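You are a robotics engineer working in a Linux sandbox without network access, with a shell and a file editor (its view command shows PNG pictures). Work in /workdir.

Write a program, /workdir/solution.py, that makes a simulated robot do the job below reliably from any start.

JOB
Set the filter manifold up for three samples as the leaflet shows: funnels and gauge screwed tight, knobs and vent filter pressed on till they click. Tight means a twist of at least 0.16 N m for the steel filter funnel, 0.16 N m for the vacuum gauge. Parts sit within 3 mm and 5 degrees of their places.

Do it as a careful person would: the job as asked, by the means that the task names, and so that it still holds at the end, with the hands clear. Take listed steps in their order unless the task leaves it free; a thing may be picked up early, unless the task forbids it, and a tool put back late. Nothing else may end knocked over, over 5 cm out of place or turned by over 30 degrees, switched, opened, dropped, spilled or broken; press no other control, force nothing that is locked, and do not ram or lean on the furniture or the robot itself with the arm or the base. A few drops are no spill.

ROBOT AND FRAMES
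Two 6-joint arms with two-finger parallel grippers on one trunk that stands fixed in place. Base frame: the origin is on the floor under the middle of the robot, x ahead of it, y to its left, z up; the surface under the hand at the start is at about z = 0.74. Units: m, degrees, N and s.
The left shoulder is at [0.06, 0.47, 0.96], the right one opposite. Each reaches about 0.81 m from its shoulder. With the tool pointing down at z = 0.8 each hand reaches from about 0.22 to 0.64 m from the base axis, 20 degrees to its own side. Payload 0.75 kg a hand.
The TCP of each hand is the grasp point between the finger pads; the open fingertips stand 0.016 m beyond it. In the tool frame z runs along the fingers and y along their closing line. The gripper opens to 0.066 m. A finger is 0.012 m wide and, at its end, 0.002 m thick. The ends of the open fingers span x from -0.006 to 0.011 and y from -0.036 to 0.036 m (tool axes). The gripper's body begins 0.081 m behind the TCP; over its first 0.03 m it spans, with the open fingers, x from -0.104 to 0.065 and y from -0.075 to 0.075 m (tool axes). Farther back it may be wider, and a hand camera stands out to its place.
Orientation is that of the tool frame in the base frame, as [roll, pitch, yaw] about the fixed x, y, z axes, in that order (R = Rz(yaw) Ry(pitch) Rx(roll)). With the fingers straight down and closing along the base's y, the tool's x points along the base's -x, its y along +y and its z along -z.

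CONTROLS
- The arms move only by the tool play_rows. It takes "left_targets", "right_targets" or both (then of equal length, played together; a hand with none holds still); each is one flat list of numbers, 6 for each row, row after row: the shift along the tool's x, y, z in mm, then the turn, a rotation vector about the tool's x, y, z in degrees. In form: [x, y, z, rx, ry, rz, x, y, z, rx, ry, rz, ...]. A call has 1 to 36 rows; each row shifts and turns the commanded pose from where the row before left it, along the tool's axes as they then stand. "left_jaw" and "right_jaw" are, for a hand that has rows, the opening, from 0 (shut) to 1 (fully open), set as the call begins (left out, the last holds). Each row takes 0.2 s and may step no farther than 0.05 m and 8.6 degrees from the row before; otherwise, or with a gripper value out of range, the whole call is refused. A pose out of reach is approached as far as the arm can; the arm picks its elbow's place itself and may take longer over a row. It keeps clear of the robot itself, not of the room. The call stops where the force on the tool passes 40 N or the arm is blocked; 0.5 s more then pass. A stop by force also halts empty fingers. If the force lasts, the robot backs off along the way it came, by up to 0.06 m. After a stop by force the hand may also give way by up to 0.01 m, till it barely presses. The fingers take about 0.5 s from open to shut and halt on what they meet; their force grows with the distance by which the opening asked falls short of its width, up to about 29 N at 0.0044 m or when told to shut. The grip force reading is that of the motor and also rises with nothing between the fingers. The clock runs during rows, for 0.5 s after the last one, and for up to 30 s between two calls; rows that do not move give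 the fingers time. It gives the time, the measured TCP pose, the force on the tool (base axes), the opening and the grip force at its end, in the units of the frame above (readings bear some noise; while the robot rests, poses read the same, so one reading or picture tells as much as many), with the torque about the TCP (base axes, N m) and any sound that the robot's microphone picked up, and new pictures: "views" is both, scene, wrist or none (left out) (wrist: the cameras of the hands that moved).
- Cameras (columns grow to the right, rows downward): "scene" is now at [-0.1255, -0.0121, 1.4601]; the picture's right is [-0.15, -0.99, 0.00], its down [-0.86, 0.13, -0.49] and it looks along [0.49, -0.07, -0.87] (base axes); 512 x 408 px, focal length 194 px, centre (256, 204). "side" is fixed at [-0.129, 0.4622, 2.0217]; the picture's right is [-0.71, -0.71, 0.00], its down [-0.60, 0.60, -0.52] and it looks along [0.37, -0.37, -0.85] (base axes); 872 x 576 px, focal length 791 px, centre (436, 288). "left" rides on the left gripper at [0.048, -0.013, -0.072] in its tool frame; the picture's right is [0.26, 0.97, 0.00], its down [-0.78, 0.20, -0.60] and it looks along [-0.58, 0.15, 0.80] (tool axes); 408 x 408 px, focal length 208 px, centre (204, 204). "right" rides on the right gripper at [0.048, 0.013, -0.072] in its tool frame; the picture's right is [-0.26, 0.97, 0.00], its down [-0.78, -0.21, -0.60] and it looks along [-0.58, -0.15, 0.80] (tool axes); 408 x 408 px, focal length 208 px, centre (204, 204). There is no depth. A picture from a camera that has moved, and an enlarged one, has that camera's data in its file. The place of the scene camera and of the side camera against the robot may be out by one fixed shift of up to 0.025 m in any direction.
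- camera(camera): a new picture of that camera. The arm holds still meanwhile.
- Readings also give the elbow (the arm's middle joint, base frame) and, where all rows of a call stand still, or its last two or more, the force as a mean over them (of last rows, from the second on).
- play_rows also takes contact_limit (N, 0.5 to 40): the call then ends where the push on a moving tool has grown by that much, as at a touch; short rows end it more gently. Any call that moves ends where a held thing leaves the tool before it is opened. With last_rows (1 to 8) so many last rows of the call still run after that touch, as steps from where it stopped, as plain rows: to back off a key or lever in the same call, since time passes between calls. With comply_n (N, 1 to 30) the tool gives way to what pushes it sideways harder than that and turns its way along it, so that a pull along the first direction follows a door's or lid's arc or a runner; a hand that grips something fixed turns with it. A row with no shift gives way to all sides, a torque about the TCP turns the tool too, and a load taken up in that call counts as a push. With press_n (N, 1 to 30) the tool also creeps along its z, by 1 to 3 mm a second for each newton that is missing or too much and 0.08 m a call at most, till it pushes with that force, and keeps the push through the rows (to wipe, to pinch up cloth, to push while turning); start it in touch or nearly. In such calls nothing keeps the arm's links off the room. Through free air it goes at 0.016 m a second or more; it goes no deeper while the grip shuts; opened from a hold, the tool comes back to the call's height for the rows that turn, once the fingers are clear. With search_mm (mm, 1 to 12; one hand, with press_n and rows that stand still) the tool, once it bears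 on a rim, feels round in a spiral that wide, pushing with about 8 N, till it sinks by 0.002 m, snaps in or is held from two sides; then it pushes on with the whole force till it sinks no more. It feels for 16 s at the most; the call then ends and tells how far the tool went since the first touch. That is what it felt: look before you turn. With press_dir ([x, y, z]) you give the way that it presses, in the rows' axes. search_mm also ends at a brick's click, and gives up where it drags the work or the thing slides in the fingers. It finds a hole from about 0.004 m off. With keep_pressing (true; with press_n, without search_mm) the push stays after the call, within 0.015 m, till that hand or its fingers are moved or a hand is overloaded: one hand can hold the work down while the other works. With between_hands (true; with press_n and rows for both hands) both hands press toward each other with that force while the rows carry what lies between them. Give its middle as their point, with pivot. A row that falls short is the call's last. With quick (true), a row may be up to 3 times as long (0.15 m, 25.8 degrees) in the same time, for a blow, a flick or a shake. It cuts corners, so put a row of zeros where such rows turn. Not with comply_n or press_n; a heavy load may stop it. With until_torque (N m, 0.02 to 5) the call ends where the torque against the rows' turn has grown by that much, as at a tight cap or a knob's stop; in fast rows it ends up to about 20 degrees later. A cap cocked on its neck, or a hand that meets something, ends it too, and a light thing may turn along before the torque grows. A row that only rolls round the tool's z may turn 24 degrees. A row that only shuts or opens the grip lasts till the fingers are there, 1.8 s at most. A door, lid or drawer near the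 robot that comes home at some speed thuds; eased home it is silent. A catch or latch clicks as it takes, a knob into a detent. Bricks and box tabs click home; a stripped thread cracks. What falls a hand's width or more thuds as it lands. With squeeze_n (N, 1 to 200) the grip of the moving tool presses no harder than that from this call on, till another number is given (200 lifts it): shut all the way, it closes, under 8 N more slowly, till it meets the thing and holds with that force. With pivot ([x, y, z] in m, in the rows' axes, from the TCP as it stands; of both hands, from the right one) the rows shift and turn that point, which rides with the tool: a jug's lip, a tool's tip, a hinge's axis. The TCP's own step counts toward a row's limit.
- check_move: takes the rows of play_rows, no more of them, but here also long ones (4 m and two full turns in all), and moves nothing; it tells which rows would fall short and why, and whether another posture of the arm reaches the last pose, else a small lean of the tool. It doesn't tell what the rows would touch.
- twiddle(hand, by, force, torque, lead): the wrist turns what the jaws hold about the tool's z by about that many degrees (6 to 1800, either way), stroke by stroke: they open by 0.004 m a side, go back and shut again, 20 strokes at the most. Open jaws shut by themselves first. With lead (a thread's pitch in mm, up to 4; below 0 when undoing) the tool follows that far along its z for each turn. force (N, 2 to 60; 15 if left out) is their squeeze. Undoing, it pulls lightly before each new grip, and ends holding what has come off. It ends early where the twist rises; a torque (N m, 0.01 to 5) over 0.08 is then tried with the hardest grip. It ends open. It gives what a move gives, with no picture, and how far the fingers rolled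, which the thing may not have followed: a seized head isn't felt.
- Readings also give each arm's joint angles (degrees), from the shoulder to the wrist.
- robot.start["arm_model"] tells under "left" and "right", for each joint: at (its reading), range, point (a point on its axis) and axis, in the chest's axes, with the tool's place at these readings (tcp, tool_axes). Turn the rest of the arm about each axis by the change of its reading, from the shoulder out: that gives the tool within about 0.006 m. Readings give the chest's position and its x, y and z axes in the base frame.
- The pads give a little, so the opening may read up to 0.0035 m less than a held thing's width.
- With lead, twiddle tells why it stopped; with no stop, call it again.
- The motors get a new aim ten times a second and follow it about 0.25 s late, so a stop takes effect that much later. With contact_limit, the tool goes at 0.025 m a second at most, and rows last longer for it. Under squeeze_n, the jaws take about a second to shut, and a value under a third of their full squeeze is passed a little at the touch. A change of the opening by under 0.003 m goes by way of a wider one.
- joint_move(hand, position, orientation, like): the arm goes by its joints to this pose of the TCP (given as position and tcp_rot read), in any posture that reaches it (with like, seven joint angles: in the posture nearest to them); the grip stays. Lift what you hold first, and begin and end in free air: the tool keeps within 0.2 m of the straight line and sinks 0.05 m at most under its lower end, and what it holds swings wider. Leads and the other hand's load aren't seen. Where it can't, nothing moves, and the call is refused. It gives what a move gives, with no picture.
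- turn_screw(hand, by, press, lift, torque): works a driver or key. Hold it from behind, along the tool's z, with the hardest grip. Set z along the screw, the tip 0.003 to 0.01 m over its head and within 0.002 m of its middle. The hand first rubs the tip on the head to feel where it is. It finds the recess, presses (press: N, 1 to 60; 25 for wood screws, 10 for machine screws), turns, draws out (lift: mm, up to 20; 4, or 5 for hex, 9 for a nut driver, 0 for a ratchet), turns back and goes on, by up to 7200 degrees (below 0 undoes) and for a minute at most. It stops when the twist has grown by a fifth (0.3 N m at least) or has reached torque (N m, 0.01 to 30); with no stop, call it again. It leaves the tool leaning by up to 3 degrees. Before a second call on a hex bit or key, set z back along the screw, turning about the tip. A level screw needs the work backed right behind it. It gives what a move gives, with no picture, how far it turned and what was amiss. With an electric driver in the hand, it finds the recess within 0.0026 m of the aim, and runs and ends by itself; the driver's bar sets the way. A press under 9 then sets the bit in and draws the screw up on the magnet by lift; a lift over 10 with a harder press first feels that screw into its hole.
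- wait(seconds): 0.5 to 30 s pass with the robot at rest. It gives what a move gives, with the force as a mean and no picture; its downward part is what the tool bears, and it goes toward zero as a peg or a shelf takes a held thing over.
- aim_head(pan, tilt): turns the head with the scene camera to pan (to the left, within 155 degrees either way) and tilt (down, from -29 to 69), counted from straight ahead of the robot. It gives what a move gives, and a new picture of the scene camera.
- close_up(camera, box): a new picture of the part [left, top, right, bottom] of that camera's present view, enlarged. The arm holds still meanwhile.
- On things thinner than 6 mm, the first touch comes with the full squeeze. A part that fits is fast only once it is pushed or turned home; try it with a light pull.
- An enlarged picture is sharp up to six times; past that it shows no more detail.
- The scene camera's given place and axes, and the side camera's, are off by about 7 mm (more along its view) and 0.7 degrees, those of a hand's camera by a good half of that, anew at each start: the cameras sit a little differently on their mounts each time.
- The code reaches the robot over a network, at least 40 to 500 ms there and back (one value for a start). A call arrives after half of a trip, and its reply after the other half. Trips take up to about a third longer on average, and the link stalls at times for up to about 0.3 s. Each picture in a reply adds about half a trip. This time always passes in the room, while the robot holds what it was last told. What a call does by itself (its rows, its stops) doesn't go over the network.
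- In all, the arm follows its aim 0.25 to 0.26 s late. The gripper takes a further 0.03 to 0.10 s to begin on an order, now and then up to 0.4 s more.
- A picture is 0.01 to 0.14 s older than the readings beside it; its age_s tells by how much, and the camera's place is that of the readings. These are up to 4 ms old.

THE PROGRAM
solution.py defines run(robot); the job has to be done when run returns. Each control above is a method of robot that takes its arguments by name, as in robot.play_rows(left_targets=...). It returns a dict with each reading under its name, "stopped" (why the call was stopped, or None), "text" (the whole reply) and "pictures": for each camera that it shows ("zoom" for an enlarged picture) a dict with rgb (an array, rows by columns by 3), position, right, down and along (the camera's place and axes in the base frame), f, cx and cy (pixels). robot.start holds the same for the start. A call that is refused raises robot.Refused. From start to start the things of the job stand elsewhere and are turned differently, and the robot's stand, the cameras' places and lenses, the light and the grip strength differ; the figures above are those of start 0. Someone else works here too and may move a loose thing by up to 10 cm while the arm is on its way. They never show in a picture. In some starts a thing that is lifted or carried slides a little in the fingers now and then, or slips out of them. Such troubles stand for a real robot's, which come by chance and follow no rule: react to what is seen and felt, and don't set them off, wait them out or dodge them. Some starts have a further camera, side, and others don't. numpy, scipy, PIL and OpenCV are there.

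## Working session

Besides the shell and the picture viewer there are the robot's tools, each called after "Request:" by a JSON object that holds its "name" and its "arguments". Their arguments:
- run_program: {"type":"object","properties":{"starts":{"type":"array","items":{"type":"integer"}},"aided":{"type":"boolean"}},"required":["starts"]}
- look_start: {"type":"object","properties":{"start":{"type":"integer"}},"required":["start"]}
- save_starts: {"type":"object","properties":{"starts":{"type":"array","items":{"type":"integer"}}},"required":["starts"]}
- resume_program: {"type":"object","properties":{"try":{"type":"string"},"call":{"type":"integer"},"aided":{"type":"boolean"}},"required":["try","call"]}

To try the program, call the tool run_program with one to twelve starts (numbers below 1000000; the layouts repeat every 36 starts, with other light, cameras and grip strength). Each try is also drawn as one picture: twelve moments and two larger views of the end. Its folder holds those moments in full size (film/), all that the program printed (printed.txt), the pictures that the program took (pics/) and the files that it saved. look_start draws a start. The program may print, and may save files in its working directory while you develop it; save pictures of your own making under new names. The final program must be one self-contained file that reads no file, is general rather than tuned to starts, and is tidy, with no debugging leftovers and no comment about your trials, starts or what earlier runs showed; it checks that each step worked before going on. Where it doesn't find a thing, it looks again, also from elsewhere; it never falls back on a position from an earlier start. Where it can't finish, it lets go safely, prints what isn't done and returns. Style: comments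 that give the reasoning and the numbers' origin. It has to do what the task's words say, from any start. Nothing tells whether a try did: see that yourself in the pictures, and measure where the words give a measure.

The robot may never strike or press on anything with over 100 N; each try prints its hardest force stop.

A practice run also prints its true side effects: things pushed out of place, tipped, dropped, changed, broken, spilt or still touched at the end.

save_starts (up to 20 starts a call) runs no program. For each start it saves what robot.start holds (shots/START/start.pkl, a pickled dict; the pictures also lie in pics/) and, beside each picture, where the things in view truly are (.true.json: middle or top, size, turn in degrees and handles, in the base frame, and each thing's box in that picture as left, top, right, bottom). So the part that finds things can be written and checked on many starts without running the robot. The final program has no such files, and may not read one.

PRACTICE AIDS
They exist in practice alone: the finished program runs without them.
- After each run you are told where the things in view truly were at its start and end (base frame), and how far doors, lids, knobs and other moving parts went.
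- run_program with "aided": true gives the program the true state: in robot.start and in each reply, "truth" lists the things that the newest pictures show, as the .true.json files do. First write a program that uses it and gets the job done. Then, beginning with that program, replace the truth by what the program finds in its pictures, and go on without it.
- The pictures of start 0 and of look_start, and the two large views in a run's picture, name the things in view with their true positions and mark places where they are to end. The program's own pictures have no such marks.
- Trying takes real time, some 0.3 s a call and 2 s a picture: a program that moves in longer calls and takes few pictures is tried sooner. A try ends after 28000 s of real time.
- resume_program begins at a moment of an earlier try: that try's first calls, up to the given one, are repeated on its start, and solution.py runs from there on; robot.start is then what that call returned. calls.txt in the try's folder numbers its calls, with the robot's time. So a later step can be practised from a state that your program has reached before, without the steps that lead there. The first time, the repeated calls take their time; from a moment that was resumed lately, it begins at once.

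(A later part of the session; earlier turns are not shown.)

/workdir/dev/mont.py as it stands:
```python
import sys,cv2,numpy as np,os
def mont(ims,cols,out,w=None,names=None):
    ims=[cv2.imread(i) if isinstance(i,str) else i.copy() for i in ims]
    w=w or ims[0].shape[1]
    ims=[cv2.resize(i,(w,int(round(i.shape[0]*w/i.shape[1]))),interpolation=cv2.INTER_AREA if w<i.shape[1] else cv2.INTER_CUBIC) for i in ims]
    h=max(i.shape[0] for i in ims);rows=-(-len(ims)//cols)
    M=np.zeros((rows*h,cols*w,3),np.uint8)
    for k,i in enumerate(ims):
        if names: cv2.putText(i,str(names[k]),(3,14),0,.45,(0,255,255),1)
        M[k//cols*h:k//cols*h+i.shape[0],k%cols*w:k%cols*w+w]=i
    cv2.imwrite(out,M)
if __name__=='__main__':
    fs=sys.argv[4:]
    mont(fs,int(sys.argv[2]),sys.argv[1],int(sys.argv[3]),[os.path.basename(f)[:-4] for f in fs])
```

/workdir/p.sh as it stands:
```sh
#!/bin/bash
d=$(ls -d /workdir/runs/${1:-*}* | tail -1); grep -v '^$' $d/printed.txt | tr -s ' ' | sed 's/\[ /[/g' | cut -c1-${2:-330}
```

Request:
{"name": "run_program", "arguments": {"starts": [0,1,2,5,6,10,11,12], "aided": true}}

```text
start 0: the program ran to its end; ended at 156 s after 81 calls; force stops 0; side effects: mf gauge is still touched; picture: runs/014_start0/film.png
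truly, at the start (base frame, m): steel filter support middle [0.275, 0.211, 0.746], turned -34.0 degrees; green membrane holder middle [0.662, 0.197, 0.745], turned -72.0 degrees; red seal ring middle [0.367, -0.732, 0.745], turned 32.0 degrees; funnel lid middle [0.607, -0.482, 0.753], turned 47.0 degrees; steel filter support middle [0.481, 0.147, 0.746], turned 177.0 degrees; green membrane holder middle [0.4, 0.077, 0.745], turned 55.0 degrees; red seal ring middle [0.495, -0.544, 0.745], turned -91.0 degrees; funnel lid middle [0.405, -0.517, 0.753], turned -106.0 degrees; steel filter support middle [0.307, 0.084, 0.746], turned 161.0 degrees; green membrane holder middle [0.394, 0.323, 0.745], turned -69.0 degrees; red seal ring middle [0.311, -0.456, 0.745], turned -10.0 degrees; funnel lid middle [0.59, -0.621, 0.753], turned 6.0 degrees; steel filter funnel middle [0.572, 0.067, 0.786], turned -180.0 degrees; yellow valve knob middle [0.461, -0.697, 0.749], turned 86.0 degrees; steel filter funnel middle [0.57, -0.108, 0.786], turned -124.0 degrees; yellow valve knob middle [0.332, -0.374, 0.749], turned -93.0 degrees
truly, at the end (base frame, m): steel filter support middle [0.275, 0.211, 0.746], turned -34.0 degrees; green membrane holder middle [0.662, 0.197, 0.745], turned -72.0 degrees; red seal ring middle [0.367, -0.732, 0.745], turned 32.0 degrees; funnel lid middle [0.607, -0.482, 0.753], turned 47.0 degrees; steel filter support middle [0.481, 0.147, 0.746], turned 177.0 degrees; green membrane holder middle [0.4, 0.077, 0.745], turned 55.0 degrees; red seal ring middle [0.495, -0.544, 0.745], turned -91.0 degrees; funnel lid middle [0.405, -0.517, 0.753], turned -106.0 degrees; steel filter support middle [0.307, 0.084, 0.746], turned 161.0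 degrees; green membrane holder middle [0.394, 0.323, 0.745], turned -69.0 degrees; red seal ring middle [0.311, -0.456, 0.745], turned -10.0 degrees; funnel lid middle [0.59, -0.621, 0.753], turned 6.0 degrees; steel filter funnel middle [0.572, 0.067, 0.786], turned -180.0 degrees; yellow valve knob middle [0.379, -0.105, 0.789], turned 116.0 degrees; steel filter funnel middle [0.57, -0.108, 0.786], turned -124.0 degrees; yellow valve knob middle [0.379, -0.295, 0.789], turned -63.0 degrees

start 1: the program ran to its end; ended at 1163 s after 502 calls; force stops 0; side effects: none; picture: runs/014_start1/film.png
truly, at the start (base frame, m): steel filter support middle [0.257, -0.172, 0.746], turned -3.0 degrees; green membrane holder middle [0.272, 0.288, 0.745], turned -177.0 degrees; red seal ring middle [0.359, -0.567, 0.745], turned 33.0 degrees; funnel lid middle [0.547, -0.478, 0.753], turned -71.0 degrees; steel filter support middle [0.279, 0.118, 0.746], turned 97.0 degrees; green membrane holder middle [0.272, 0.197, 0.745], turned -86.0 degrees; red seal ring middle [0.232, -0.695, 0.745], turned 12.0 degrees; funnel lid middle [0.586, -0.735, 0.753], turned 93.0 degrees; steel filter support middle [0.597, 0.085, 0.746], turned 17.0 degrees; green membrane holder middle [0.557, -0.013, 0.745], turned 148.0 degrees; red seal ring middle [0.467, -0.608, 0.745], turned 122.0 degrees; funnel lid middle [0.275, -0.522, 0.753], turned 74.0 degrees; steel filter funnel middle [0.367, 0.345, 0.786], turned -22.0 degrees; yellow valve knob middle [0.396, -0.644, 0.749], turned 43.0 degrees; steel filter funnel middle [0.289, -0.06, 0.786], turned 123.0 degrees; yellow valve knob middle [0.407, -0.459, 0.749], turned -122.0 degrees
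truly, at the end (base frame, m): steel filter support middle [0.435, -0.105, 0.813], turned 27.0 degrees; green membrane holder middle [0.435, -0.105, 0.821], turned -102.0 degrees; red seal ring middle [0.435, -0.105, 0.828], turned 122.0 degrees; funnel lid middle [0.547, -0.478, 0.753], turned -71.0 degrees; steel filter support middle [0.435, -0.2, 0.813], turned 52.0 degrees; green membrane holder middle [0.435, -0.2, 0.821], turned -11.0 degrees; red seal ring middle [0.435, -0.295, 0.828], turned 73.0 degrees; funnel lid middle [0.586, -0.735, 0.753], turned 93.0 degrees; steel filter support middle [0.435, -0.296, 0.813], turned 3.0 degrees; green membrane holder middle [0.435, -0.296, 0.821], turned -47.0 degrees; red seal ring middle [0.435, -0.2, 0.828], turned 167.0 degrees; funnel lid middle [0.275, -0.522, 0.753], turned 74.0 degrees; steel filter funnel middle [0.286, -0.059, 0.786], turned -68.0 degrees; yellow valve knob middle [0.379, -0.105, 0.789], turned 58.0 degrees; steel filter funnel middle [0.435, -0.105, 0.844], turned 168.0 degrees; yellow valve knob middle [0.379, -0.295, 0.789], turned 177.0 degrees

start 2: the program ran to its end; ended at 535 s after 246 calls; force stops 0; side effects: none; picture: runs/014_start2/film.png
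truly, at the start (base frame, m): steel filter support middle [0.274, 0.002, 0.746], turned -164.0 degrees; green membrane holder middle [0.562, -0.186, 0.745], turned 83.0 degrees; red seal ring middle [0.32, -0.532, 0.745], turned -37.0 degrees; funnel lid middle [0.59, -0.581, 0.753], turned 10.0 degrees; steel filter support middle [0.325, -0.125, 0.746], turned 97.0 degrees; green membrane holder middle [0.599, 0.049, 0.745], turned -32.0 degrees; red seal ring middle [0.416, -0.543, 0.745], turned -146.0 degrees; funnel lid middle [0.564, -0.366, 0.753], turned 157.0 degrees; steel filter support middle [0.323, 0.105, 0.746], turned -59.0 degrees; green membrane holder middle [0.378, 0.233, 0.745], turned 52.0 degrees; red seal ring middle [0.338, -0.742, 0.745], turned -161.0 degrees; funnel lid middle [0.34, -0.628, 0.753], turned -164.0 degrees; steel filter funnel middle [0.447, 0.054, 0.786], turned 81.0 degrees; yellow valve knob middle [0.508, -0.779, 0.749], turned 85.0 degrees; steel filter funnel middle [0.593, -0.064, 0.786], turned 141.0 degrees; yellow valve knob middle [0.318, -0.309, 0.749], turned 132.0 degrees
truly, at the end (base frame, m): steel filter support middle [0.435, -0.155, 0.813], turned -164.0 degrees; green membrane holder middle [0.434, -0.155, 0.821], turned 23.0 degrees; red seal ring middle [0.32, -0.532, 0.745], turned -37.0 degrees; funnel lid middle [0.59, -0.581, 0.753], turned 10.0 degrees; steel filter support middle [0.435, -0.25, 0.813], turned -23.0 degrees; green membrane holder middle [0.599, 0.049, 0.745], turned -32.0 degrees; red seal ring middle [0.416, -0.543, 0.745], turned -146.0 degrees; funnel lid middle [0.564, -0.366, 0.753], turned 157.0 degrees; steel filter support middle [0.435, -0.346, 0.813], turned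 -164.0 degrees; green membrane holder middle [0.435, -0.25, 0.821], turned -70.0 degrees; red seal ring middle [0.338, -0.742, 0.745], turned -161.0 degrees; funnel lid middle [0.34, -0.628, 0.753], turned -164.0 degrees; steel filter funnel middle [0.447, 0.054, 0.786], turned 81.0 degrees; yellow valve knob middle [0.379, -0.155, 0.789], turned 117.0 degrees; steel filter funnel middle [0.593, -0.064, 0.786], turned 141.0 degrees; yellow valve knob middle [0.379, -0.345, 0.789], turned 87.0 degrees

start 5: the program ran to its end; ended at 1612 s after 622 calls; force stops 0; side effects: none; picture: runs/014_start5/film.png
truly, at the start (base frame, m): steel filter support middle [0.369, 0.294, 0.746], turned -14.0 degrees; green membrane holder middle [0.617, -0.062, 0.745], turned 108.0 degrees; red seal ring middle [0.606, -0.373, 0.745], turned 131.0 degrees; funnel lid middle [0.533, -0.747, 0.753], turned 97.0 degrees; steel filter support middle [0.391, 0.135, 0.746], turned 143.0 degrees; green membrane holder middle [0.34, -0.128, 0.745], turned -132.0 degrees; red seal ring middle [0.615, -0.581, 0.745], turned -164.0 degrees; funnel lid middle [0.694, -0.73, 0.753], turned 90.0 degrees; steel filter support middle [0.344, -0.034, 0.746], turned 101.0 degrees; green membrane holder middle [0.535, 0.241, 0.745], turned 52.0 degrees; red seal ring middle [0.437, -0.672, 0.745], turned 169.0 degrees; funnel lid middle [0.377, -0.536, 0.753], turned 166.0 degrees; steel filter funnel middle [0.485, 0.016, 0.786], turned 11.0 degrees; yellow valve knob middle [0.35, -0.464, 0.749], turned 164.0 degrees; steel filter funnel middle [0.693, 0.124, 0.786], turned 91.0 degrees; yellow valve knob middle [0.353, -0.662, 0.749], turned -48.0 degrees
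truly, at the end (base frame, m): steel filter support middle [0.486, -0.25, 0.813], turned -73.0 degrees; green membrane holder middle [0.486, -0.345, 0.821], turned 48.0 degrees; red seal ring middle [0.486, -0.345, 0.828], turned -48.0 degrees; funnel lid middle [0.485, -0.155, 0.897], turned 157.0 degrees; steel filter support middle [0.485, -0.345, 0.813], turned -142.0 degrees; green membrane holder middle [0.485, -0.155, 0.821], turned 168.0 degrees; red seal ring middle [0.485, -0.249, 0.828], turned -104.0 degrees; funnel lid middle [0.484, -0.345, 0.897], turned 119.0 degrees; steel filter support middle [0.485, -0.154, 0.813], turned 41.0 degrees; red seal ring middle [0.486, -0.155, 0.828], turned -86.0 degrees; funnel lid middle [0.486, -0.25, 0.897], turned -149.0 degrees; steel filter funnel middle [0.485, -0.25, 0.844], turned 26.0 degrees; yellow valve knob middle [0.429, -0.25, 0.789], turned -120.0 degrees; steel filter funnel middle [0.485, -0.345, 0.844], turned 60.0 degrees; yellow valve knob middle [0.429, -0.155, 0.789], turned -18.0 degrees; steel filter funnel middle [0.485, -0.155, 0.844], turned -75.0 degrees

start 6: the program ran to its end; ended at 714 s after 339 calls; force stops 0; side effects: none; picture: runs/014_start6/film.png
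truly, at the start (base frame, m): steel filter support middle [0.319, 0.126, 0.746], turned 180.0 degrees; green membrane holder middle [0.249, 0.234, 0.745], turned 124.0 degrees; red seal ring middle [0.293, -0.765, 0.745], turned -141.0 degrees; funnel lid middle [0.503, -0.413, 0.753], turned 106.0 degrees; steel filter support middle [0.326, 0.041, 0.746], turned -58.0 degrees; green membrane holder middle [0.518, 0.057, 0.745], turned -93.0 degrees; red seal ring middle [0.546, -0.541, 0.745], turned 175.0 degrees; funnel lid middle [0.348, -0.681, 0.753], turned 58.0 degrees; steel filter support middle [0.243, 0.126, 0.746], turned 108.0 degrees; green membrane holder middle [0.418, 0.1, 0.745], turned -118.0 degrees; red seal ring middle [0.597, -0.668, 0.745], turned -161.0 degrees; funnel lid middle [0.361, -0.546, 0.753], turned -118.0 degrees; steel filter funnel middle [0.554, -0.043, 0.786], turned -85.0 degrees; yellow valve knob middle [0.191, -0.742, 0.749], turned -70.0 degrees; steel filter funnel middle [0.254, -0.149, 0.786], turned -30.0 degrees; yellow valve knob middle [0.216, -0.569, 0.749], turned 59.0 degrees
truly, at the end (base frame, m): steel filter support middle [0.385, -0.346, 0.813], turned 74.0 degrees; green membrane holder middle [0.385, -0.25, 0.821], turned 154.0 degrees; red seal ring middle [0.293, -0.765, 0.745], turned -141.0 degrees; funnel lid middle [0.503, -0.413, 0.753], turned 106.0 degrees; green membrane holder middle [0.518, 0.057, 0.745], turned -93.0 degrees; red seal ring middle [0.546, -0.541, 0.745], turned 175.0 degrees; funnel lid middle [0.348, -0.681, 0.753], turned 58.0 degrees; steel filter support middle [0.385, -0.25, 0.813], turned 93.0 degrees; green membrane holder middle [0.385, -0.155, 0.821],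 turned -58.0 degrees; red seal ring middle [0.597, -0.668, 0.745], turned -161.0 degrees; funnel lid middle [0.361, -0.546, 0.753], turned -118.0 degrees; steel filter funnel middle [0.554, -0.043, 0.786], turned -85.0 degrees; yellow valve knob middle [0.191, -0.742, 0.749], turned -70.0 degrees; steel filter funnel middle [0.254, -0.149, 0.786], turned -30.0 degrees; yellow valve knob middle [0.216, -0.569, 0.749], turned 59.0 degrees; steel filter funnel middle [0.45, 0.231, 0.786], turned 164.0 degrees

start 10: the program ran to its end; ended at 659 s after 279 calls; force stops 0; side effects: none; picture: runs/014_start10/film.png
truly, at the start (base frame, m): steel filter support middle [0.284, 0.002, 0.746], turned 26.0 degrees; green membrane holder middle [0.285, -0.076, 0.745], turned 174.0 degrees; red seal ring middle [0.567, -0.32, 0.745], turned 115.0 degrees; funnel lid middle [0.558, -0.431, 0.753], turned 147.0 degrees; steel filter support middle [0.35, 0.212, 0.746], turned -11.0 degrees; green membrane holder middle [0.465, 0.022, 0.745], turned 109.0 degrees; red seal ring middle [0.29, -0.467, 0.745], turned -17.0 degrees; funnel lid middle [0.327, -0.823, 0.753], turned 94.0 degrees; steel filter support middle [0.33, 0.328, 0.746], turned -62.0 degrees; green membrane holder middle [0.614, 0.009, 0.745], turned -80.0 degrees; red seal ring middle [0.599, -0.623, 0.745], turned 122.0 degrees; funnel lid middle [0.504, -0.693, 0.753], turned -133.0 degrees; steel filter funnel middle [0.465, 0.099, 0.786], turned -90.0 degrees; yellow valve knob middle [0.514, -0.516, 0.749], turned -97.0 degrees; steel filter funnel middle [0.595, -0.112, 0.786], turned 8.0 degrees; yellow valve knob middle [0.25, -0.678, 0.749], turned -133.0 degrees
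truly, at the end (base frame, m): steel filter support middle [0.435, -0.155, 0.813], turned -19.0 degrees; green membrane holder middle [0.435, -0.155, 0.821], turned 174.0 degrees; red seal ring middle [0.567, -0.32, 0.745], turned 115.0 degrees; funnel lid middle [0.558, -0.431, 0.753], turned 147.0 degrees; steel filter support middle [0.435, -0.345, 0.813], turned 70.0 degrees; green membrane holder middle [0.434, -0.25, 0.821], turned 94.0 degrees; red seal ring middle [0.29, -0.467, 0.745], turned -17.0 degrees; funnel lid middle [0.327, -0.823, 0.753], turned 94.0 degrees; steel filter support middle [0.435, -0.25, 0.813], turned -151.0 degrees; green membrane holder middle [0.614, 0.009, 0.745], turned -80.0 degrees; red seal ring middle [0.599, -0.623, 0.745], turned 122.0 degrees; funnel lid middle [0.504, -0.693, 0.753], turned -133.0 degrees; steel filter funnel middle [0.465, 0.099, 0.786], turned -90.0 degrees; yellow valve knob middle [0.379, -0.25, 0.789], turned -67.0 degrees; steel filter funnel middle [0.595, -0.112, 0.786], turned 8.0 degrees; yellow valve knob middle [0.379, -0.155, 0.789], turned -88.0 degrees

start 11: the program ran to its end; ended at 521 s after 234 calls; force stops 0; side effects: none; picture: runs/014_start11/film.png
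truly, at the start (base frame, m): steel filter support middle [0.349, -0.074, 0.746], turned -22.0 degrees; green membrane holder middle [0.502, 0.129, 0.745], turned 17.0 degrees; red seal ring middle [0.544, -0.549, 0.745], turned -133.0 degrees; funnel lid middle [0.61, -0.378, 0.753], turned 117.0 degrees; steel filter support middle [0.362, 0.061, 0.746], turned -133.0 degrees; green membrane holder middle [0.661, 0.182, 0.745], turned -161.0 degrees; red seal ring middle [0.323, -0.451, 0.745], turned -52.0 degrees; funnel lid middle [0.402, -0.802, 0.753], turned -33.0 degrees; steel filter support middle [0.369, 0.181, 0.746], turned 30.0 degrees; green membrane holder middle [0.62, -0.06, 0.745], turned 118.0 degrees; red seal ring middle [0.337, -0.521, 0.745], turned -5.0 degrees; funnel lid middle [0.426, -0.609, 0.753], turned -113.0 degrees; steel filter funnel middle [0.458, 0.015, 0.786], turned -122.0 degrees; yellow valve knob middle [0.477, -0.758, 0.749], turned -38.0 degrees; steel filter funnel middle [0.588, 0.038, 0.786], turned -151.0 degrees; yellow valve knob middle [0.522, -0.683, 0.749], turned 176.0 degrees
truly, at the end (base frame, m): steel filter support middle [0.485, -0.155, 0.813], turned -112.0 degrees; green membrane holder middle [0.502, 0.129, 0.745], turned 17.0 degrees; red seal ring middle [0.544, -0.549, 0.745], turned -133.0 degrees; funnel lid middle [0.61, -0.378, 0.753], turned 117.0 degrees; steel filter support middle [0.485, -0.25, 0.813], turned -121.0 degrees; green membrane holder middle [0.661, 0.182, 0.745], turned -161.0 degrees; red seal ring middle [0.323, -0.451, 0.745], turned -52.0 degrees; funnel lid middle [0.402, -0.802, 0.753], turned -33.0 degrees; steel filter support middle [0.485, -0.345, 0.813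], turned -33.0 degrees; green membrane holder middle [0.62, -0.06, 0.745], turned 118.0 degrees; red seal ring middle [0.337, -0.521, 0.745], turned -5.0 degrees; funnel lid middle [0.426, -0.609, 0.753], turned -113.0 degrees; steel filter funnel middle [0.458, 0.015, 0.786], turned -122.0 degrees; yellow valve knob middle [0.429, -0.345, 0.789], turned -38.0 degrees; steel filter funnel middle [0.588, 0.038, 0.786], turned -151.0 degrees; yellow valve knob middle [0.429, -0.25, 0.789], turned -154.0 degrees

start 12: the program ran to its end; ended at 1690 s after 740 calls; force stops 0; side effects: none; picture: runs/014_start12/film.png
truly, at the start (base frame, m): steel filter support middle [0.346, -0.1, 0.746], turned -172.0 degrees; green membrane holder middle [0.641, -0.11, 0.745], turned -120.0 degrees; red seal ring middle [0.603, -0.253, 0.745], turned 111.0 degrees; funnel lid middle [0.55, -0.455, 0.753], turned -34.0 degrees; steel filter support middle [0.368, 0.204, 0.746], turned -143.0 degrees; green membrane holder middle [0.382, 0.378, 0.745], turned 28.0 degrees; red seal ring middle [0.338, -0.18, 0.745], turned 174.0 degrees; funnel lid middle [0.312, -0.446, 0.753], turned 9.0 degrees; steel filter support middle [0.38, 0.131, 0.746], turned 177.0 degrees; green membrane holder middle [0.504, 0.195, 0.745], turned 125.0 degrees; red seal ring middle [0.439, -0.609, 0.745], turned -60.0 degrees; funnel lid middle [0.565, -0.664, 0.753], turned -165.0 degrees; steel filter funnel middle [0.591, 0.136, 0.786], turned -63.0 degrees; yellow valve knob middle [0.63, -0.443, 0.749], turned -25.0 degrees; steel filter funnel middle [0.493, 0.108, 0.786], turned -104.0 degrees; yellow valve knob middle [0.623, -0.329, 0.749], turned 65.0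 degrees
truly, at the end (base frame, m): steel filter support middle [0.486, -0.055, 0.813], turned 130.0 degrees; green membrane holder middle [0.494, -0.245, 0.821], turned -179.0 degrees; red seal ring middle [0.494, -0.244, 0.828], turned 128.0 degrees; funnel lid middle [0.486, -0.055, 0.897], turned 13.0 degrees; steel filter support middle [0.49, -0.15, 0.813], turned -156.0 degrees; green membrane holder middle [0.487, -0.055, 0.821], turned 46.0 degrees; red seal ring middle [0.487, -0.055, 0.828], turned -168.0 degrees; funnel lid middle [0.489, -0.15, 0.897], turned 41.0 degrees; steel filter support middle [0.493, -0.245, 0.813], turned -106.0 degrees; green membrane holder middle [0.49, -0.15, 0.821], turned 112.0 degrees; red seal ring middle [0.491, -0.149, 0.828], turned 2.0 degrees; funnel lid middle [0.492, -0.245, 0.897], turned -119.0 degrees; steel filter funnel middle [0.492, -0.245, 0.844], turned -76.0 degrees; yellow valve knob middle [0.43, -0.057, 0.789], turned -23.0 degrees; steel filter funnel middle [0.486, -0.055, 0.844], turned -11.0 degrees; yellow valve knob middle [0.433, -0.152, 0.789], turned 112.0 degrees
```

```bash
cd /workdir && cat > s.sh <<'E'
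#!/bin/bash
# summary of a batch
for d in /workdir/runs/$1_*; do echo "=== $(basename $d)"; grep -v '^$' $d/printed.txt | tr -s ' ' | sed 's/\[ /[/g' | grep -Ev "fit |PLAN|LOWERED|PRESSED|SCREWED|TIGHT\? True|heard: snap$|${3:-zzzz}" | cut -c1-${2:-230} | head -${4:-25}; done
E
chmod +x s.sh; ./s.sh 014 230 'File|\^\^|~~|^ (try|job|r=|self|return|if|grip|arm|raise|_,)'
```

```text
=== 014_start0
found 20 []
#79 t=156 TROUBLE the vacuum gauge has slipped
#80 t=156 left [305. 523.9 995.9] w 66.0 g 0 F [2.6, -0.2, 0.1] tw -0.05
#81 t=156 right [419.7 -16.7 850.4] w 42.8 g 30 F [0.0, 0.0, 0.7] tw -0.02
GIVE UP
real 173 cpu 29 robot 155.6 calls 81
=== 014_start1
found 20 []
 #83 t=173 play_rows: STOP stopped in row 17 (right hand): the torque grew by the amount asked; the commanded pose is now the measured one
#85 t=176 TIGHT? False [429.2 -19.9 826.1] w 42.5 g 33 F [3.8, 3.4, -1.0] tw 0.10
 #102 t=235 play_rows: STOP stopped in row 22 (right hand): the torque grew by the amount asked; the commanded pose is now the measured one
#104 t=238 TIGHT? False [428.7 -18.7 824.4] w 42.5 g 33 F [-1.9, -0.9, 5.2] tw 0.07
 #121 t=302 play_rows: STOP stopped in row 18 (right hand): the torque grew by the amount asked; the commanded pose is now the measured one
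 #380 t=839 play_rows: STOP stopped in row 4 (right hand): the torque grew by the amount asked; the commanded pose is now the measured one
#382 t=842 TIGHT? False [427.9 -88.7 886.7] w 54.7 g 33 F [3.0, 2.2, -3.0] tw 0.08
 #398 t=897 play_rows: STOP stopped in row 14 (right hand): the held thing left the tool; the commanded pose is now the measured one
#400 t=900 TIGHT? False [408.9 -56.9 886.5] w 0.0 g 26 F [-3.3, -2.5, -0.4] tw 0.07
 #406 t=921 play_rows: STOP stopped in row 14 (right hand): the torque grew by the amount asked; the commanded pose is now the measured one
#408 t=924 TIGHT? False [440.7 -100.6 883.3] w 47.8 g 32 F [4.4, 3.2, -0.1] tw 0.04
 #413 t=938 play_rows: STOP stopped in row 18 (right hand): the held thing left the tool; the commanded pose is now the measured one
#415 t=940 TIGHT? False [451.6 -120. 881.9] w 0.0 g 26 F [3.8, 3.6, 0.9] tw 0.05
 #423 t=958 play_rows: STOP stopped in row 11 (right hand): the torque grew by the amount asked; the commanded pose is now the measured one
#425 t=961 TIGHT? False [435.7 -92.1 881.1] w 52.8 g 31 F [3.3, 1.9, -0.4] tw 0.12
 #430 t=970 play_rows: STOP stopped in row 4 (right hand): the torque grew by the amount asked; the commanded pose is now the measured one
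 #482 t=1124 play_rows: STOP stopped in row 5 (right hand): the torque grew by the amount asked; the commanded pose is now the measured one
CRASH
Traceback (most recent call last):
Refused: row 7 steps farther than a row can; nothing moved
real 1162 cpu 70 robot 1162.4 calls 501
=== 014_start10
found 20 []
 #82 t=180 play_rows: STOP stopped in row 20 (right hand): the torque grew by the amount asked; the commanded pose is now the measured one
#84 t=183 TIGHT? False [415. -96.3 826.8] w 42.3 g 26 F [1.4, 1.3, 0.8] tw 0.03
 #90 t=204 play_rows: STOP stopped in row 20 (right hand): the torque grew by the amount asked; the commanded pose is now the measured one
#92 t=207 TIGHT? False [414.9 -95.4 827. ] w 42.4 g 26 F [-1.6, -2.4, -2.0] tw 0.08
 #97 t=220 play_rows: STOP stopped in row 12 (right hand): the torque grew by the amount asked; the commanded pose is now the measured one
#99 t=224 TIGHT? False [414.7 -96. 825.7] w 42.4 g 26 F [-3.2, -3.2, 0.5] tw 0.07
 #111 t=270 play_rows: STOP stopped in row 23 (right hand): the torque grew by the amount asked; the commanded pose is now the measured one
#113 t=273 TIGHT? False [415. -95.5 824.9] w 42.6 g 26 F [-2.4, -1.2, -4.6] tw 0.04
 #127 t=328 play_rows: STOP stopped in row 30 (right hand): the torque grew by the amount asked; the commanded pose is now the measured one
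#216 t=534 TROUBLE the filter support is not where it was
#217 t=534 left [293.5 488.5 995.2] w 60.3 g 0 F [2.6, 0.4, 0.5] tw -0.01
#218 t=534 right [256.1 11. 797.2] w 59.8 g 0 F [0.9, 0.0, 0.2] tw -0.02
CRASH
Traceback (most recent call last):
Refused: row 24 steps farther than a row can; nothing moved
real 584 cpu 52 robot 658.9 calls 278
=== 014_start11
found 20 []
 #92 t=203 play_rows: STOP stopped in row 20 (right hand): the torque grew by the amount asked; the commanded pose is now the measured one
#94 t=206 TIGHT? False [498.4 -82. 825.1] w 42.1 g 33 F [-0.2, -0.6, 3.5] tw 0.09
 #102 t=224 play_rows: STOP stopped in row 15 (right hand): the torque grew by the amount asked; the commanded pose is now the measured one
#104 t=228 TIGHT? False [498.1 -82.8 825.7] w 42.1 g 33 F [-4.5, -3.9, 0.0] tw 0.07
 #129 t=316 play_rows: STOP stopped in row 25 (right hand): the torque grew by the amount asked; the commanded pose is now the measured one
CRASH
Traceback (most recent call last):
Refused: row 22 steps farther than a row can; nothing moved
real 501 cpu 40 robot 520.9 calls 233
=== 014_start12
found 20 []
 #82 t=172 play_rows: STOP stopped in row 10 (left hand): the torque grew by the amount asked; the commanded pose is now the measured one
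#84 t=175 TIGHT? False [476.7 28.5 828.4] w 42.3 g 32 F [-3.8, 4.6, 1.6] tw 0.06
 #92 t=190 play_rows: STOP stopped in row 3 (left hand): the torque grew by the amount asked; the commanded pose is now the measured one
#94 t=193 TIGHT? False [474.6 28.3 830.1] w 42.6 g 33 F [2.2, -3.5, -1.6] tw 0.05
 #99 t=205 play_rows: STOP stopped in row 21 (left hand): the torque grew by the amount asked; the commanded pose is now the measured one
#101 t=208 TIGHT? False [476.8 30.1 829.1] w 42.3 g 33 F [-0.2, -0.2, 3.3] tw 0.05
 #126 t=278 play_rows: STOP stopped in row 6 (left hand): the torque grew by the amount asked; the commanded pose is now the measured one
#128 t=281 TIGHT? False [475.8 28.7 826.7] w 42.0 g 33 F [3.7, -7.1, -0.3] tw -0.02
 #133 t=294 play_rows: STOP stopped in row 24 (left hand): the torque grew by the amount asked; the commanded pose is now the measured one
#135 t=297 TIGHT? False [476.5 28.8 825.9] w 42.6 g 33 F [-3.1, 1.7, 0.6] tw 0.18
 #150 t=336 play_rows: STOP stopped in row 20 (left hand): the torque grew by the amount asked; the commanded pose is now the measured one
#152 t=339 TIGHT? False [476.5 28.9 826.4] w 42.6 g 33 F [1.3, -1.3, 4.5] tw 0.09
 #157 t=353 play_rows: STOP stopped in row 21 (left hand): the torque grew by the amount asked; the commanded pose is now the measured one
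#159 t=356 TIGHT? False [476.5 28.8 825.1] w 42.6 g 32 F [-5.9, 5.4, 0.8] tw 0.11
 #462 t=1019 play_rows: STOP stopped in row 3 (right hand): the torque grew by the amount asked; the commanded pose is now the measured one
#464 t=1022 TIGHT? False [475.9 -38.2 891.2] w 54.3 g 33 F [6.1, 5.8, 1.5] tw -0.09
 #472 t=1038 play_rows: STOP stopped in row 13 (right hand): the torque grew by the amount asked; the commanded pose is now the measured one
#474 t=1041 TIGHT? False [475.5 -39.3 898. ] w 54.3 g 31 F [10.5, 8.0, 1.2] tw -0.08
 #486 t=1073 play_rows: STOP stopped in row 3 (right hand): the torque grew by the amount asked; the commanded pose is now the measured one
#488 t=1076 TIGHT? False [475.6 -38.5 886.2] w 54.3 g 33 F [7.8, 6.7, 0.2] tw -0.05
 #506 t=1118 play_rows: STOP stopped in row 3 (right hand): the torque grew by the amount asked; the commanded pose is now the measured one
#508 t=1121 TIGHT? False [475.4 -38.6 877.9] w 54.3 g 33 F [-3.4, -1.4, -5.0] tw 0.09
 #553 t=1231 play_rows: STOP stopped in row 26 (right hand): the torque grew by the amount asked; the commanded pose is now the measured one
#555 t=1234 TIGHT? False [474.3 -133.7 887.6] w 54.6 g 32 F [-7.3, -5.3, -2.5] tw 0.05
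=== 014_start2
found 20 []
 #83 t=167 play_rows: STOP stopped in row 19 (right hand): the torque grew by the amount asked; the commanded pose is now the measured one
#85 t=170 TIGHT? False [444.2 -62.7 825.9] w 42.5 g 33 F [3.2, 3.6, -3.5] tw 0.06
 #91 t=188 play_rows: STOP stopped in row 15 (right hand): the torque grew by the amount asked; the commanded pose is now the measured one
#93 t=191 TIGHT? False [444.1 -61.5 827.5] w 42.1 g 34 F [-3.2, -3.3, 0.8] tw 0.00
 #98 t=203 play_rows: STOP stopped in row 12 (right hand): the torque grew by the amount asked; the commanded pose is now the measured one
#100 t=206 TIGHT? False [443.4 -62. 825.9] w 42.5 g 33 F [0.9, 0.1, 4.2] tw 0.06
 #123 t=294 play_rows: STOP stopped in row 15 (right hand): the torque grew by the amount asked; the commanded pose is now the measured one
CRASH
Traceback (most recent call last):
Refused: row 25 steps farther than a row can; nothing moved
real 543 cpu 46 robot 535.0 calls 245
=== 014_start5
found 20 []
 #82 t=194 play_rows: STOP stopped in row 18 (right hand): the torque grew by the amount asked; the commanded pose is now the measured one
#84 t=198 TIGHT? False [497.7 -109.4 827. ] w 42.2 g 31 F [-1.4, 1.2, -8.0] tw 0.02
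 #93 t=222 play_rows: STOP stopped in row 11 (right hand): the torque grew by the amount asked; the commanded pose is now the measured one
#95 t=225 TIGHT? False [495.9 -108.8 826.7] w 42.2 g 31 F [-2.8, -3.0, 2.6] tw 0.05
 #103 t=243 play_rows: STOP stopped in row 12 (right hand): the torque grew by the amount asked; the commanded pose is now the measured one
#105 t=246 TIGHT? False [496.5 -109.1 826.3] w 42.2 g 31 F [-3.1, -2.6, -0.3] tw 0.10
 #121 t=304 play_rows: STOP stopped in row 17 (right hand): the torque grew by the amount asked; the commanded pose is now the measured one
#123 t=307 TIGHT? False [497.5 -109.4 823.7] w 42.2 g 31 F [-4.8, -4.1, -0.2] tw 0.01
 #128 t=323 play_rows: STOP stopped in row 25 (right hand): the torque grew by the amount asked; the commanded pose is now the measured one
#130 t=327 TIGHT? False [497.7 -109. 824.5] w 42.2 g 31 F [0.0, 0.7, 5.6] tw 0.08
 #135 t=349 play_rows: STOP stopped in row 36 (right hand): the torque grew by the amount asked; the commanded pose is now the measured one
#137 t=352 TIGHT? False [498.9 -109.8 823.5] w 42.2 g 31 F [0.1, -0.3, 6.7] tw 0.07
 #144 t=375 play_rows: STOP stopped in row 25 (right hand): the torque grew by the amount asked; the commanded pose is now the measured one
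#146 t=379 TIGHT? False [498.1 -108.2 819.9] w 42.2 g 31 F [-4.5, -3.6, -0.3] tw 0.04
 #151 t=393 play_rows: STOP stopped in row 8 (right hand): the torque grew by the amount asked; the commanded pose is now the measured one
#153 t=397 TIGHT? False [496.8 -109.8 821.7] w 42.2 g 31 F [-0.2, 0.5, -4.6] tw 0.08
 #159 t=414 play_rows: STOP stopped in row 25 (right hand): the torque grew by the amount asked; the commanded pose is now the measured one
 #419 t=1034 play_rows: STOP stopped in row 29 (right hand): the torque grew by the amount asked; the commanded pose is now the measured one
#421 t=1038 TIGHT? False [496.1 -177. 887. ] w 55.4 g 31 F [-3.1, -3.5, -0.7] tw 0.05
 #438 t=1107 play_rows: STOP stopped in row 14 (right hand): the torque grew by the amount asked; the commanded pose is now the measured one
 #491 t=1278 play_rows: STOP stopped in row 36 (right hand): the torque grew by the amount asked; the commanded pose is now the measured one
 #536 t=1404 play_rows: STOP stopped in row 15 (right hand): the torque grew by the amount asked; the commanded pose is now the measured one
#538 t=1408 TIGHT? False [494.9 -366.2 885.9] w 54.5 g 31 F [-4.3, -0.7, 0.6] tw 0.06
 #546 t=1425 play_rows: STOP stopped in row 6 (right hand): the torque grew by the amount asked; the commanded pose is now the measured one
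=== 014_start6
found 20 []
#35 t=88 TROUBLE the valve knob is not where it was
#36 t=88 left [312.3 516.8 997. ] w 65.9 g 0 F [1.6, -0.3, 0.0] tw 0.02
#37 t=88 right [203.7 -551.5 763.6] w 40.2 g 0 F [0.2, 0.7, 1.6] tw -0.02
#50 t=110 TROUBLE the valve knob is not where it was
#51 t=110 left [312.1 517.6 997.7] w 65.9 g 0 F [-1.9, -1.1, -1.4] tw 0.02
#52 t=110 right [202.9 -549.7 764.4] w 40.2 g 0 F [1.0, 0.2, 1.3] tw -0.05
#65 t=132 TROUBLE the valve knob is not where it was
#66 t=132 left [312.5 518.6 997.1] w 65.9 g 0 F [0.5, -0.1, 1.4] tw 0.01
#67 t=132 right [203.9 -549.1 764.4] w 40.2 g 0 F [1.1, 1.4, 0.9] tw -0.03
#80 t=156 TROUBLE the valve knob is not where it was
#81 t=156 left [310.3 518.2 995.6] w 65.9 g 0 F [1.2, 1.4, 0.3] tw -0.05
#82 t=156 right [203.7 -550. 765. ] w 40.2 g 0 F [0.0, -0.7, 1.8] tw 0.01
#95 t=180 TROUBLE the valve knob is not where it was
#96 t=180 left [314.8 518.3 997.9] w 65.9 g 0 F [-0.4, 1.5, -0.7] tw -0.06
#97 t=180 right [204.2 -548.3 765.4] w 40.2 g 0 F [0.9, 0.6, 1.3] tw -0.01
#110 t=204 TROUBLE the valve knob is not where it was
#111 t=204 left [312.2 517.1 997.3] w 65.9 g 0 F [1.7, 0.7, 1.8] tw 0.01
#112 t=204 right [203. -550. 765.4] w 40.2 g 0 F [0.8, -0.2, 1.6] tw 0.02
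 #136 t=248 play_rows: STOP stopped in row 15 (right hand): the torque grew by the amount asked; the commanded pose is now the measured one
#138 t=251 TIGHT? False [371.9 -71.2 826.2] w 42.6 g 33 F [0.0, 1.4, -2.2] tw 0.09
 #145 t=272 play_rows: STOP stopped in row 23 (right hand): the torque grew by the amount asked; the commanded pose is now the measured one
#147 t=275 TIGHT? False [371.6 -69.5 826. ] w 42.6 g 33 F [-5.4, -3.9, 1.3] tw 0.06
 #154 t=295 play_rows: STOP stopped in row 23 (right hand): the torque grew by the amount asked; the commanded pose is now the measured one
#156 t=298 TIGHT? False [371.3 -69.5 825.5] w 42.2 g 33 F [1.7, 1.5, 0.7] tw 0.05
```

```bash
cd /workdir && python dev/mont.py v/a.png 3 520 runs/014_start0/f0079.jpg runs/014_start6/f0033.jpg runs/014_start6/f0035.jpg runs/014_start10/f0216.jpg $(ls runs/014_start1/f03[67]*.jpg | tail -2); ./p.sh 014_start0 | grep -E '#7[0-9] '; ./p.sh 014_start6 | grep -E '#3[0-5] ';  ./p.sh 014_start10 | grep -E '#2(0[5-9]|1[0-6]) '; ./p.sh '014_start1/../014_start1' | head -0; grep -E '#3[5-9][0-9] ' runs/014_start1/printed.txt | cut -c1-150
```

```text
 #71 fit sight_manifold sh 0.64 n 345 sur 0.8 [-0.4 0.2 -0.2 0. 0.1 -0. ]
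 #71 fit inspect knob sh 0.86 n 68 sur 1.3 [0. -0.2 0.5 -1.6 -1.9 -0. ]
#71 t=140 PLAN gauge y163 cost 4.1 R0 yaw 30->90 [275.1 -80.4] 
 #73 fit sight_part gauge sh 0.83 n 139 sur 1.5 [-1.5 -2.3 0.9 0. -0.2 -0. ]
 #75 fit sight_part gauge sh 0.84 n 195 sur 0.8 [0.9 0.2 -0. 0.1 -0.2 0. ]
 #79 fit sight_load gauge sh 0.20 n 46 sur 1.0 [0.7 -0.4 0.3 -0.7 -0.2 -0. ]
#79 t=156 TROUBLE the vacuum gauge has slipped
 #31 fit sight_manifold sh 0.74 n 367 sur 1.3 [-0. 0.1 -0.7 -0.1 0.1 0. ]
 #31 fit inspect knob sh 0.89 n 64 sur 1.3 [0.2 -0.1 -0.1 -1.1 -2.3 -0.1]
#31 t=79 PLAN knob y0 cost 6.0 R0 yaw 0->0 [198.5 -549.8] 
 #33 fit sight_part knob sh 0.77 n 51 sur 1.8 [1.6 -1.2 0.1 -0.1 -0.6 -0. ]
 #35 fit sight_part knob sh 0.39 n 34 sur 0.8 [1.1 0.1 -0.8 0. 0. -0. ]
#35 t=88 TROUBLE the valve knob is not where it was
 #209 fit sight_load support sh 0.76 n 236 sur 0.6 [-0.4 -0.2 -0. -0.5 -0.5 0. ]
#212 t=517 PLAN support y-95 cost 4.9 R12 yaw 60->-45 [253.8 8.7] 
 #216 fit sight_part support sh 0.03 n 7 sur 1.4 [7.2 -0.3 0.1 -0. -0. -0. ]
#216 t=534 TROUBLE the filter support is not where it was
   #352 fit sight_manifold  sh 0.68 n 626 sur 1.1 [-0.  -0.2 -0.5 -0.1  0.1 -0. ]
   #352 fit inspect ring sh 0.87 n 146 sur 0.7 [-0.1  0.1  0.1  0.4 -1.2 -0. ]
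#352 t=773 PLAN funnel y95 cost 3.6 R0 yaw 60->105 [283.9 -43.2] 
   #354 fit sight_part funnel sh 0.78 n 169 sur 1.7 [-2.  -1.8 -1.  -0.1 -0.3 -0. ]
   #356 fit sight_part funnel sh 0.60 n 195 sur 0.5 [ 0.6 -0.2 -0.3 -0.   0.   0. ]
   #362 fit sight_load funnel sh 0.61 n 201 sur 0.6 [-0.3  0.7 -0.5  0.4  0.2  0. ]
   #362 fit sight_manifold  sh 0.80 n 93 sur 0.9 [ 0.  -1.   0.6 -0.1  0.   0. ]
   #364 fit sight_load funnel sh 0.62 n 207 sur 0.1 [ 0.1  0.2 -0.   0.1 -0.1  0. ]
   #364 fit sight_manifold  sh 0.79 n 98 sur 0.7 [ 0.2 -0.1 -0.1  0.1  0.  -0. ]
#372 t=808 LOWERED funnel off [0.2 0.3 5.9] lean 0.3 w 55.4 g 33 F [0.9, 1.0, 4.9] tw 0.03
   #380 t=839 play_rows: STOP stopped in row 4 (right hand): the torque grew by the amount asked; the commanded pose is now the measured one
#382 t=842 TIGHT? False [427.9 -88.7 886.7] w 54.7 g 33 F [3.0, 2.2, -3.0] tw 0.08
   #398 t=897 play_rows: STOP stopped in row 14 (right hand): the held thing left the tool; the commanded pose is now the measured one
```

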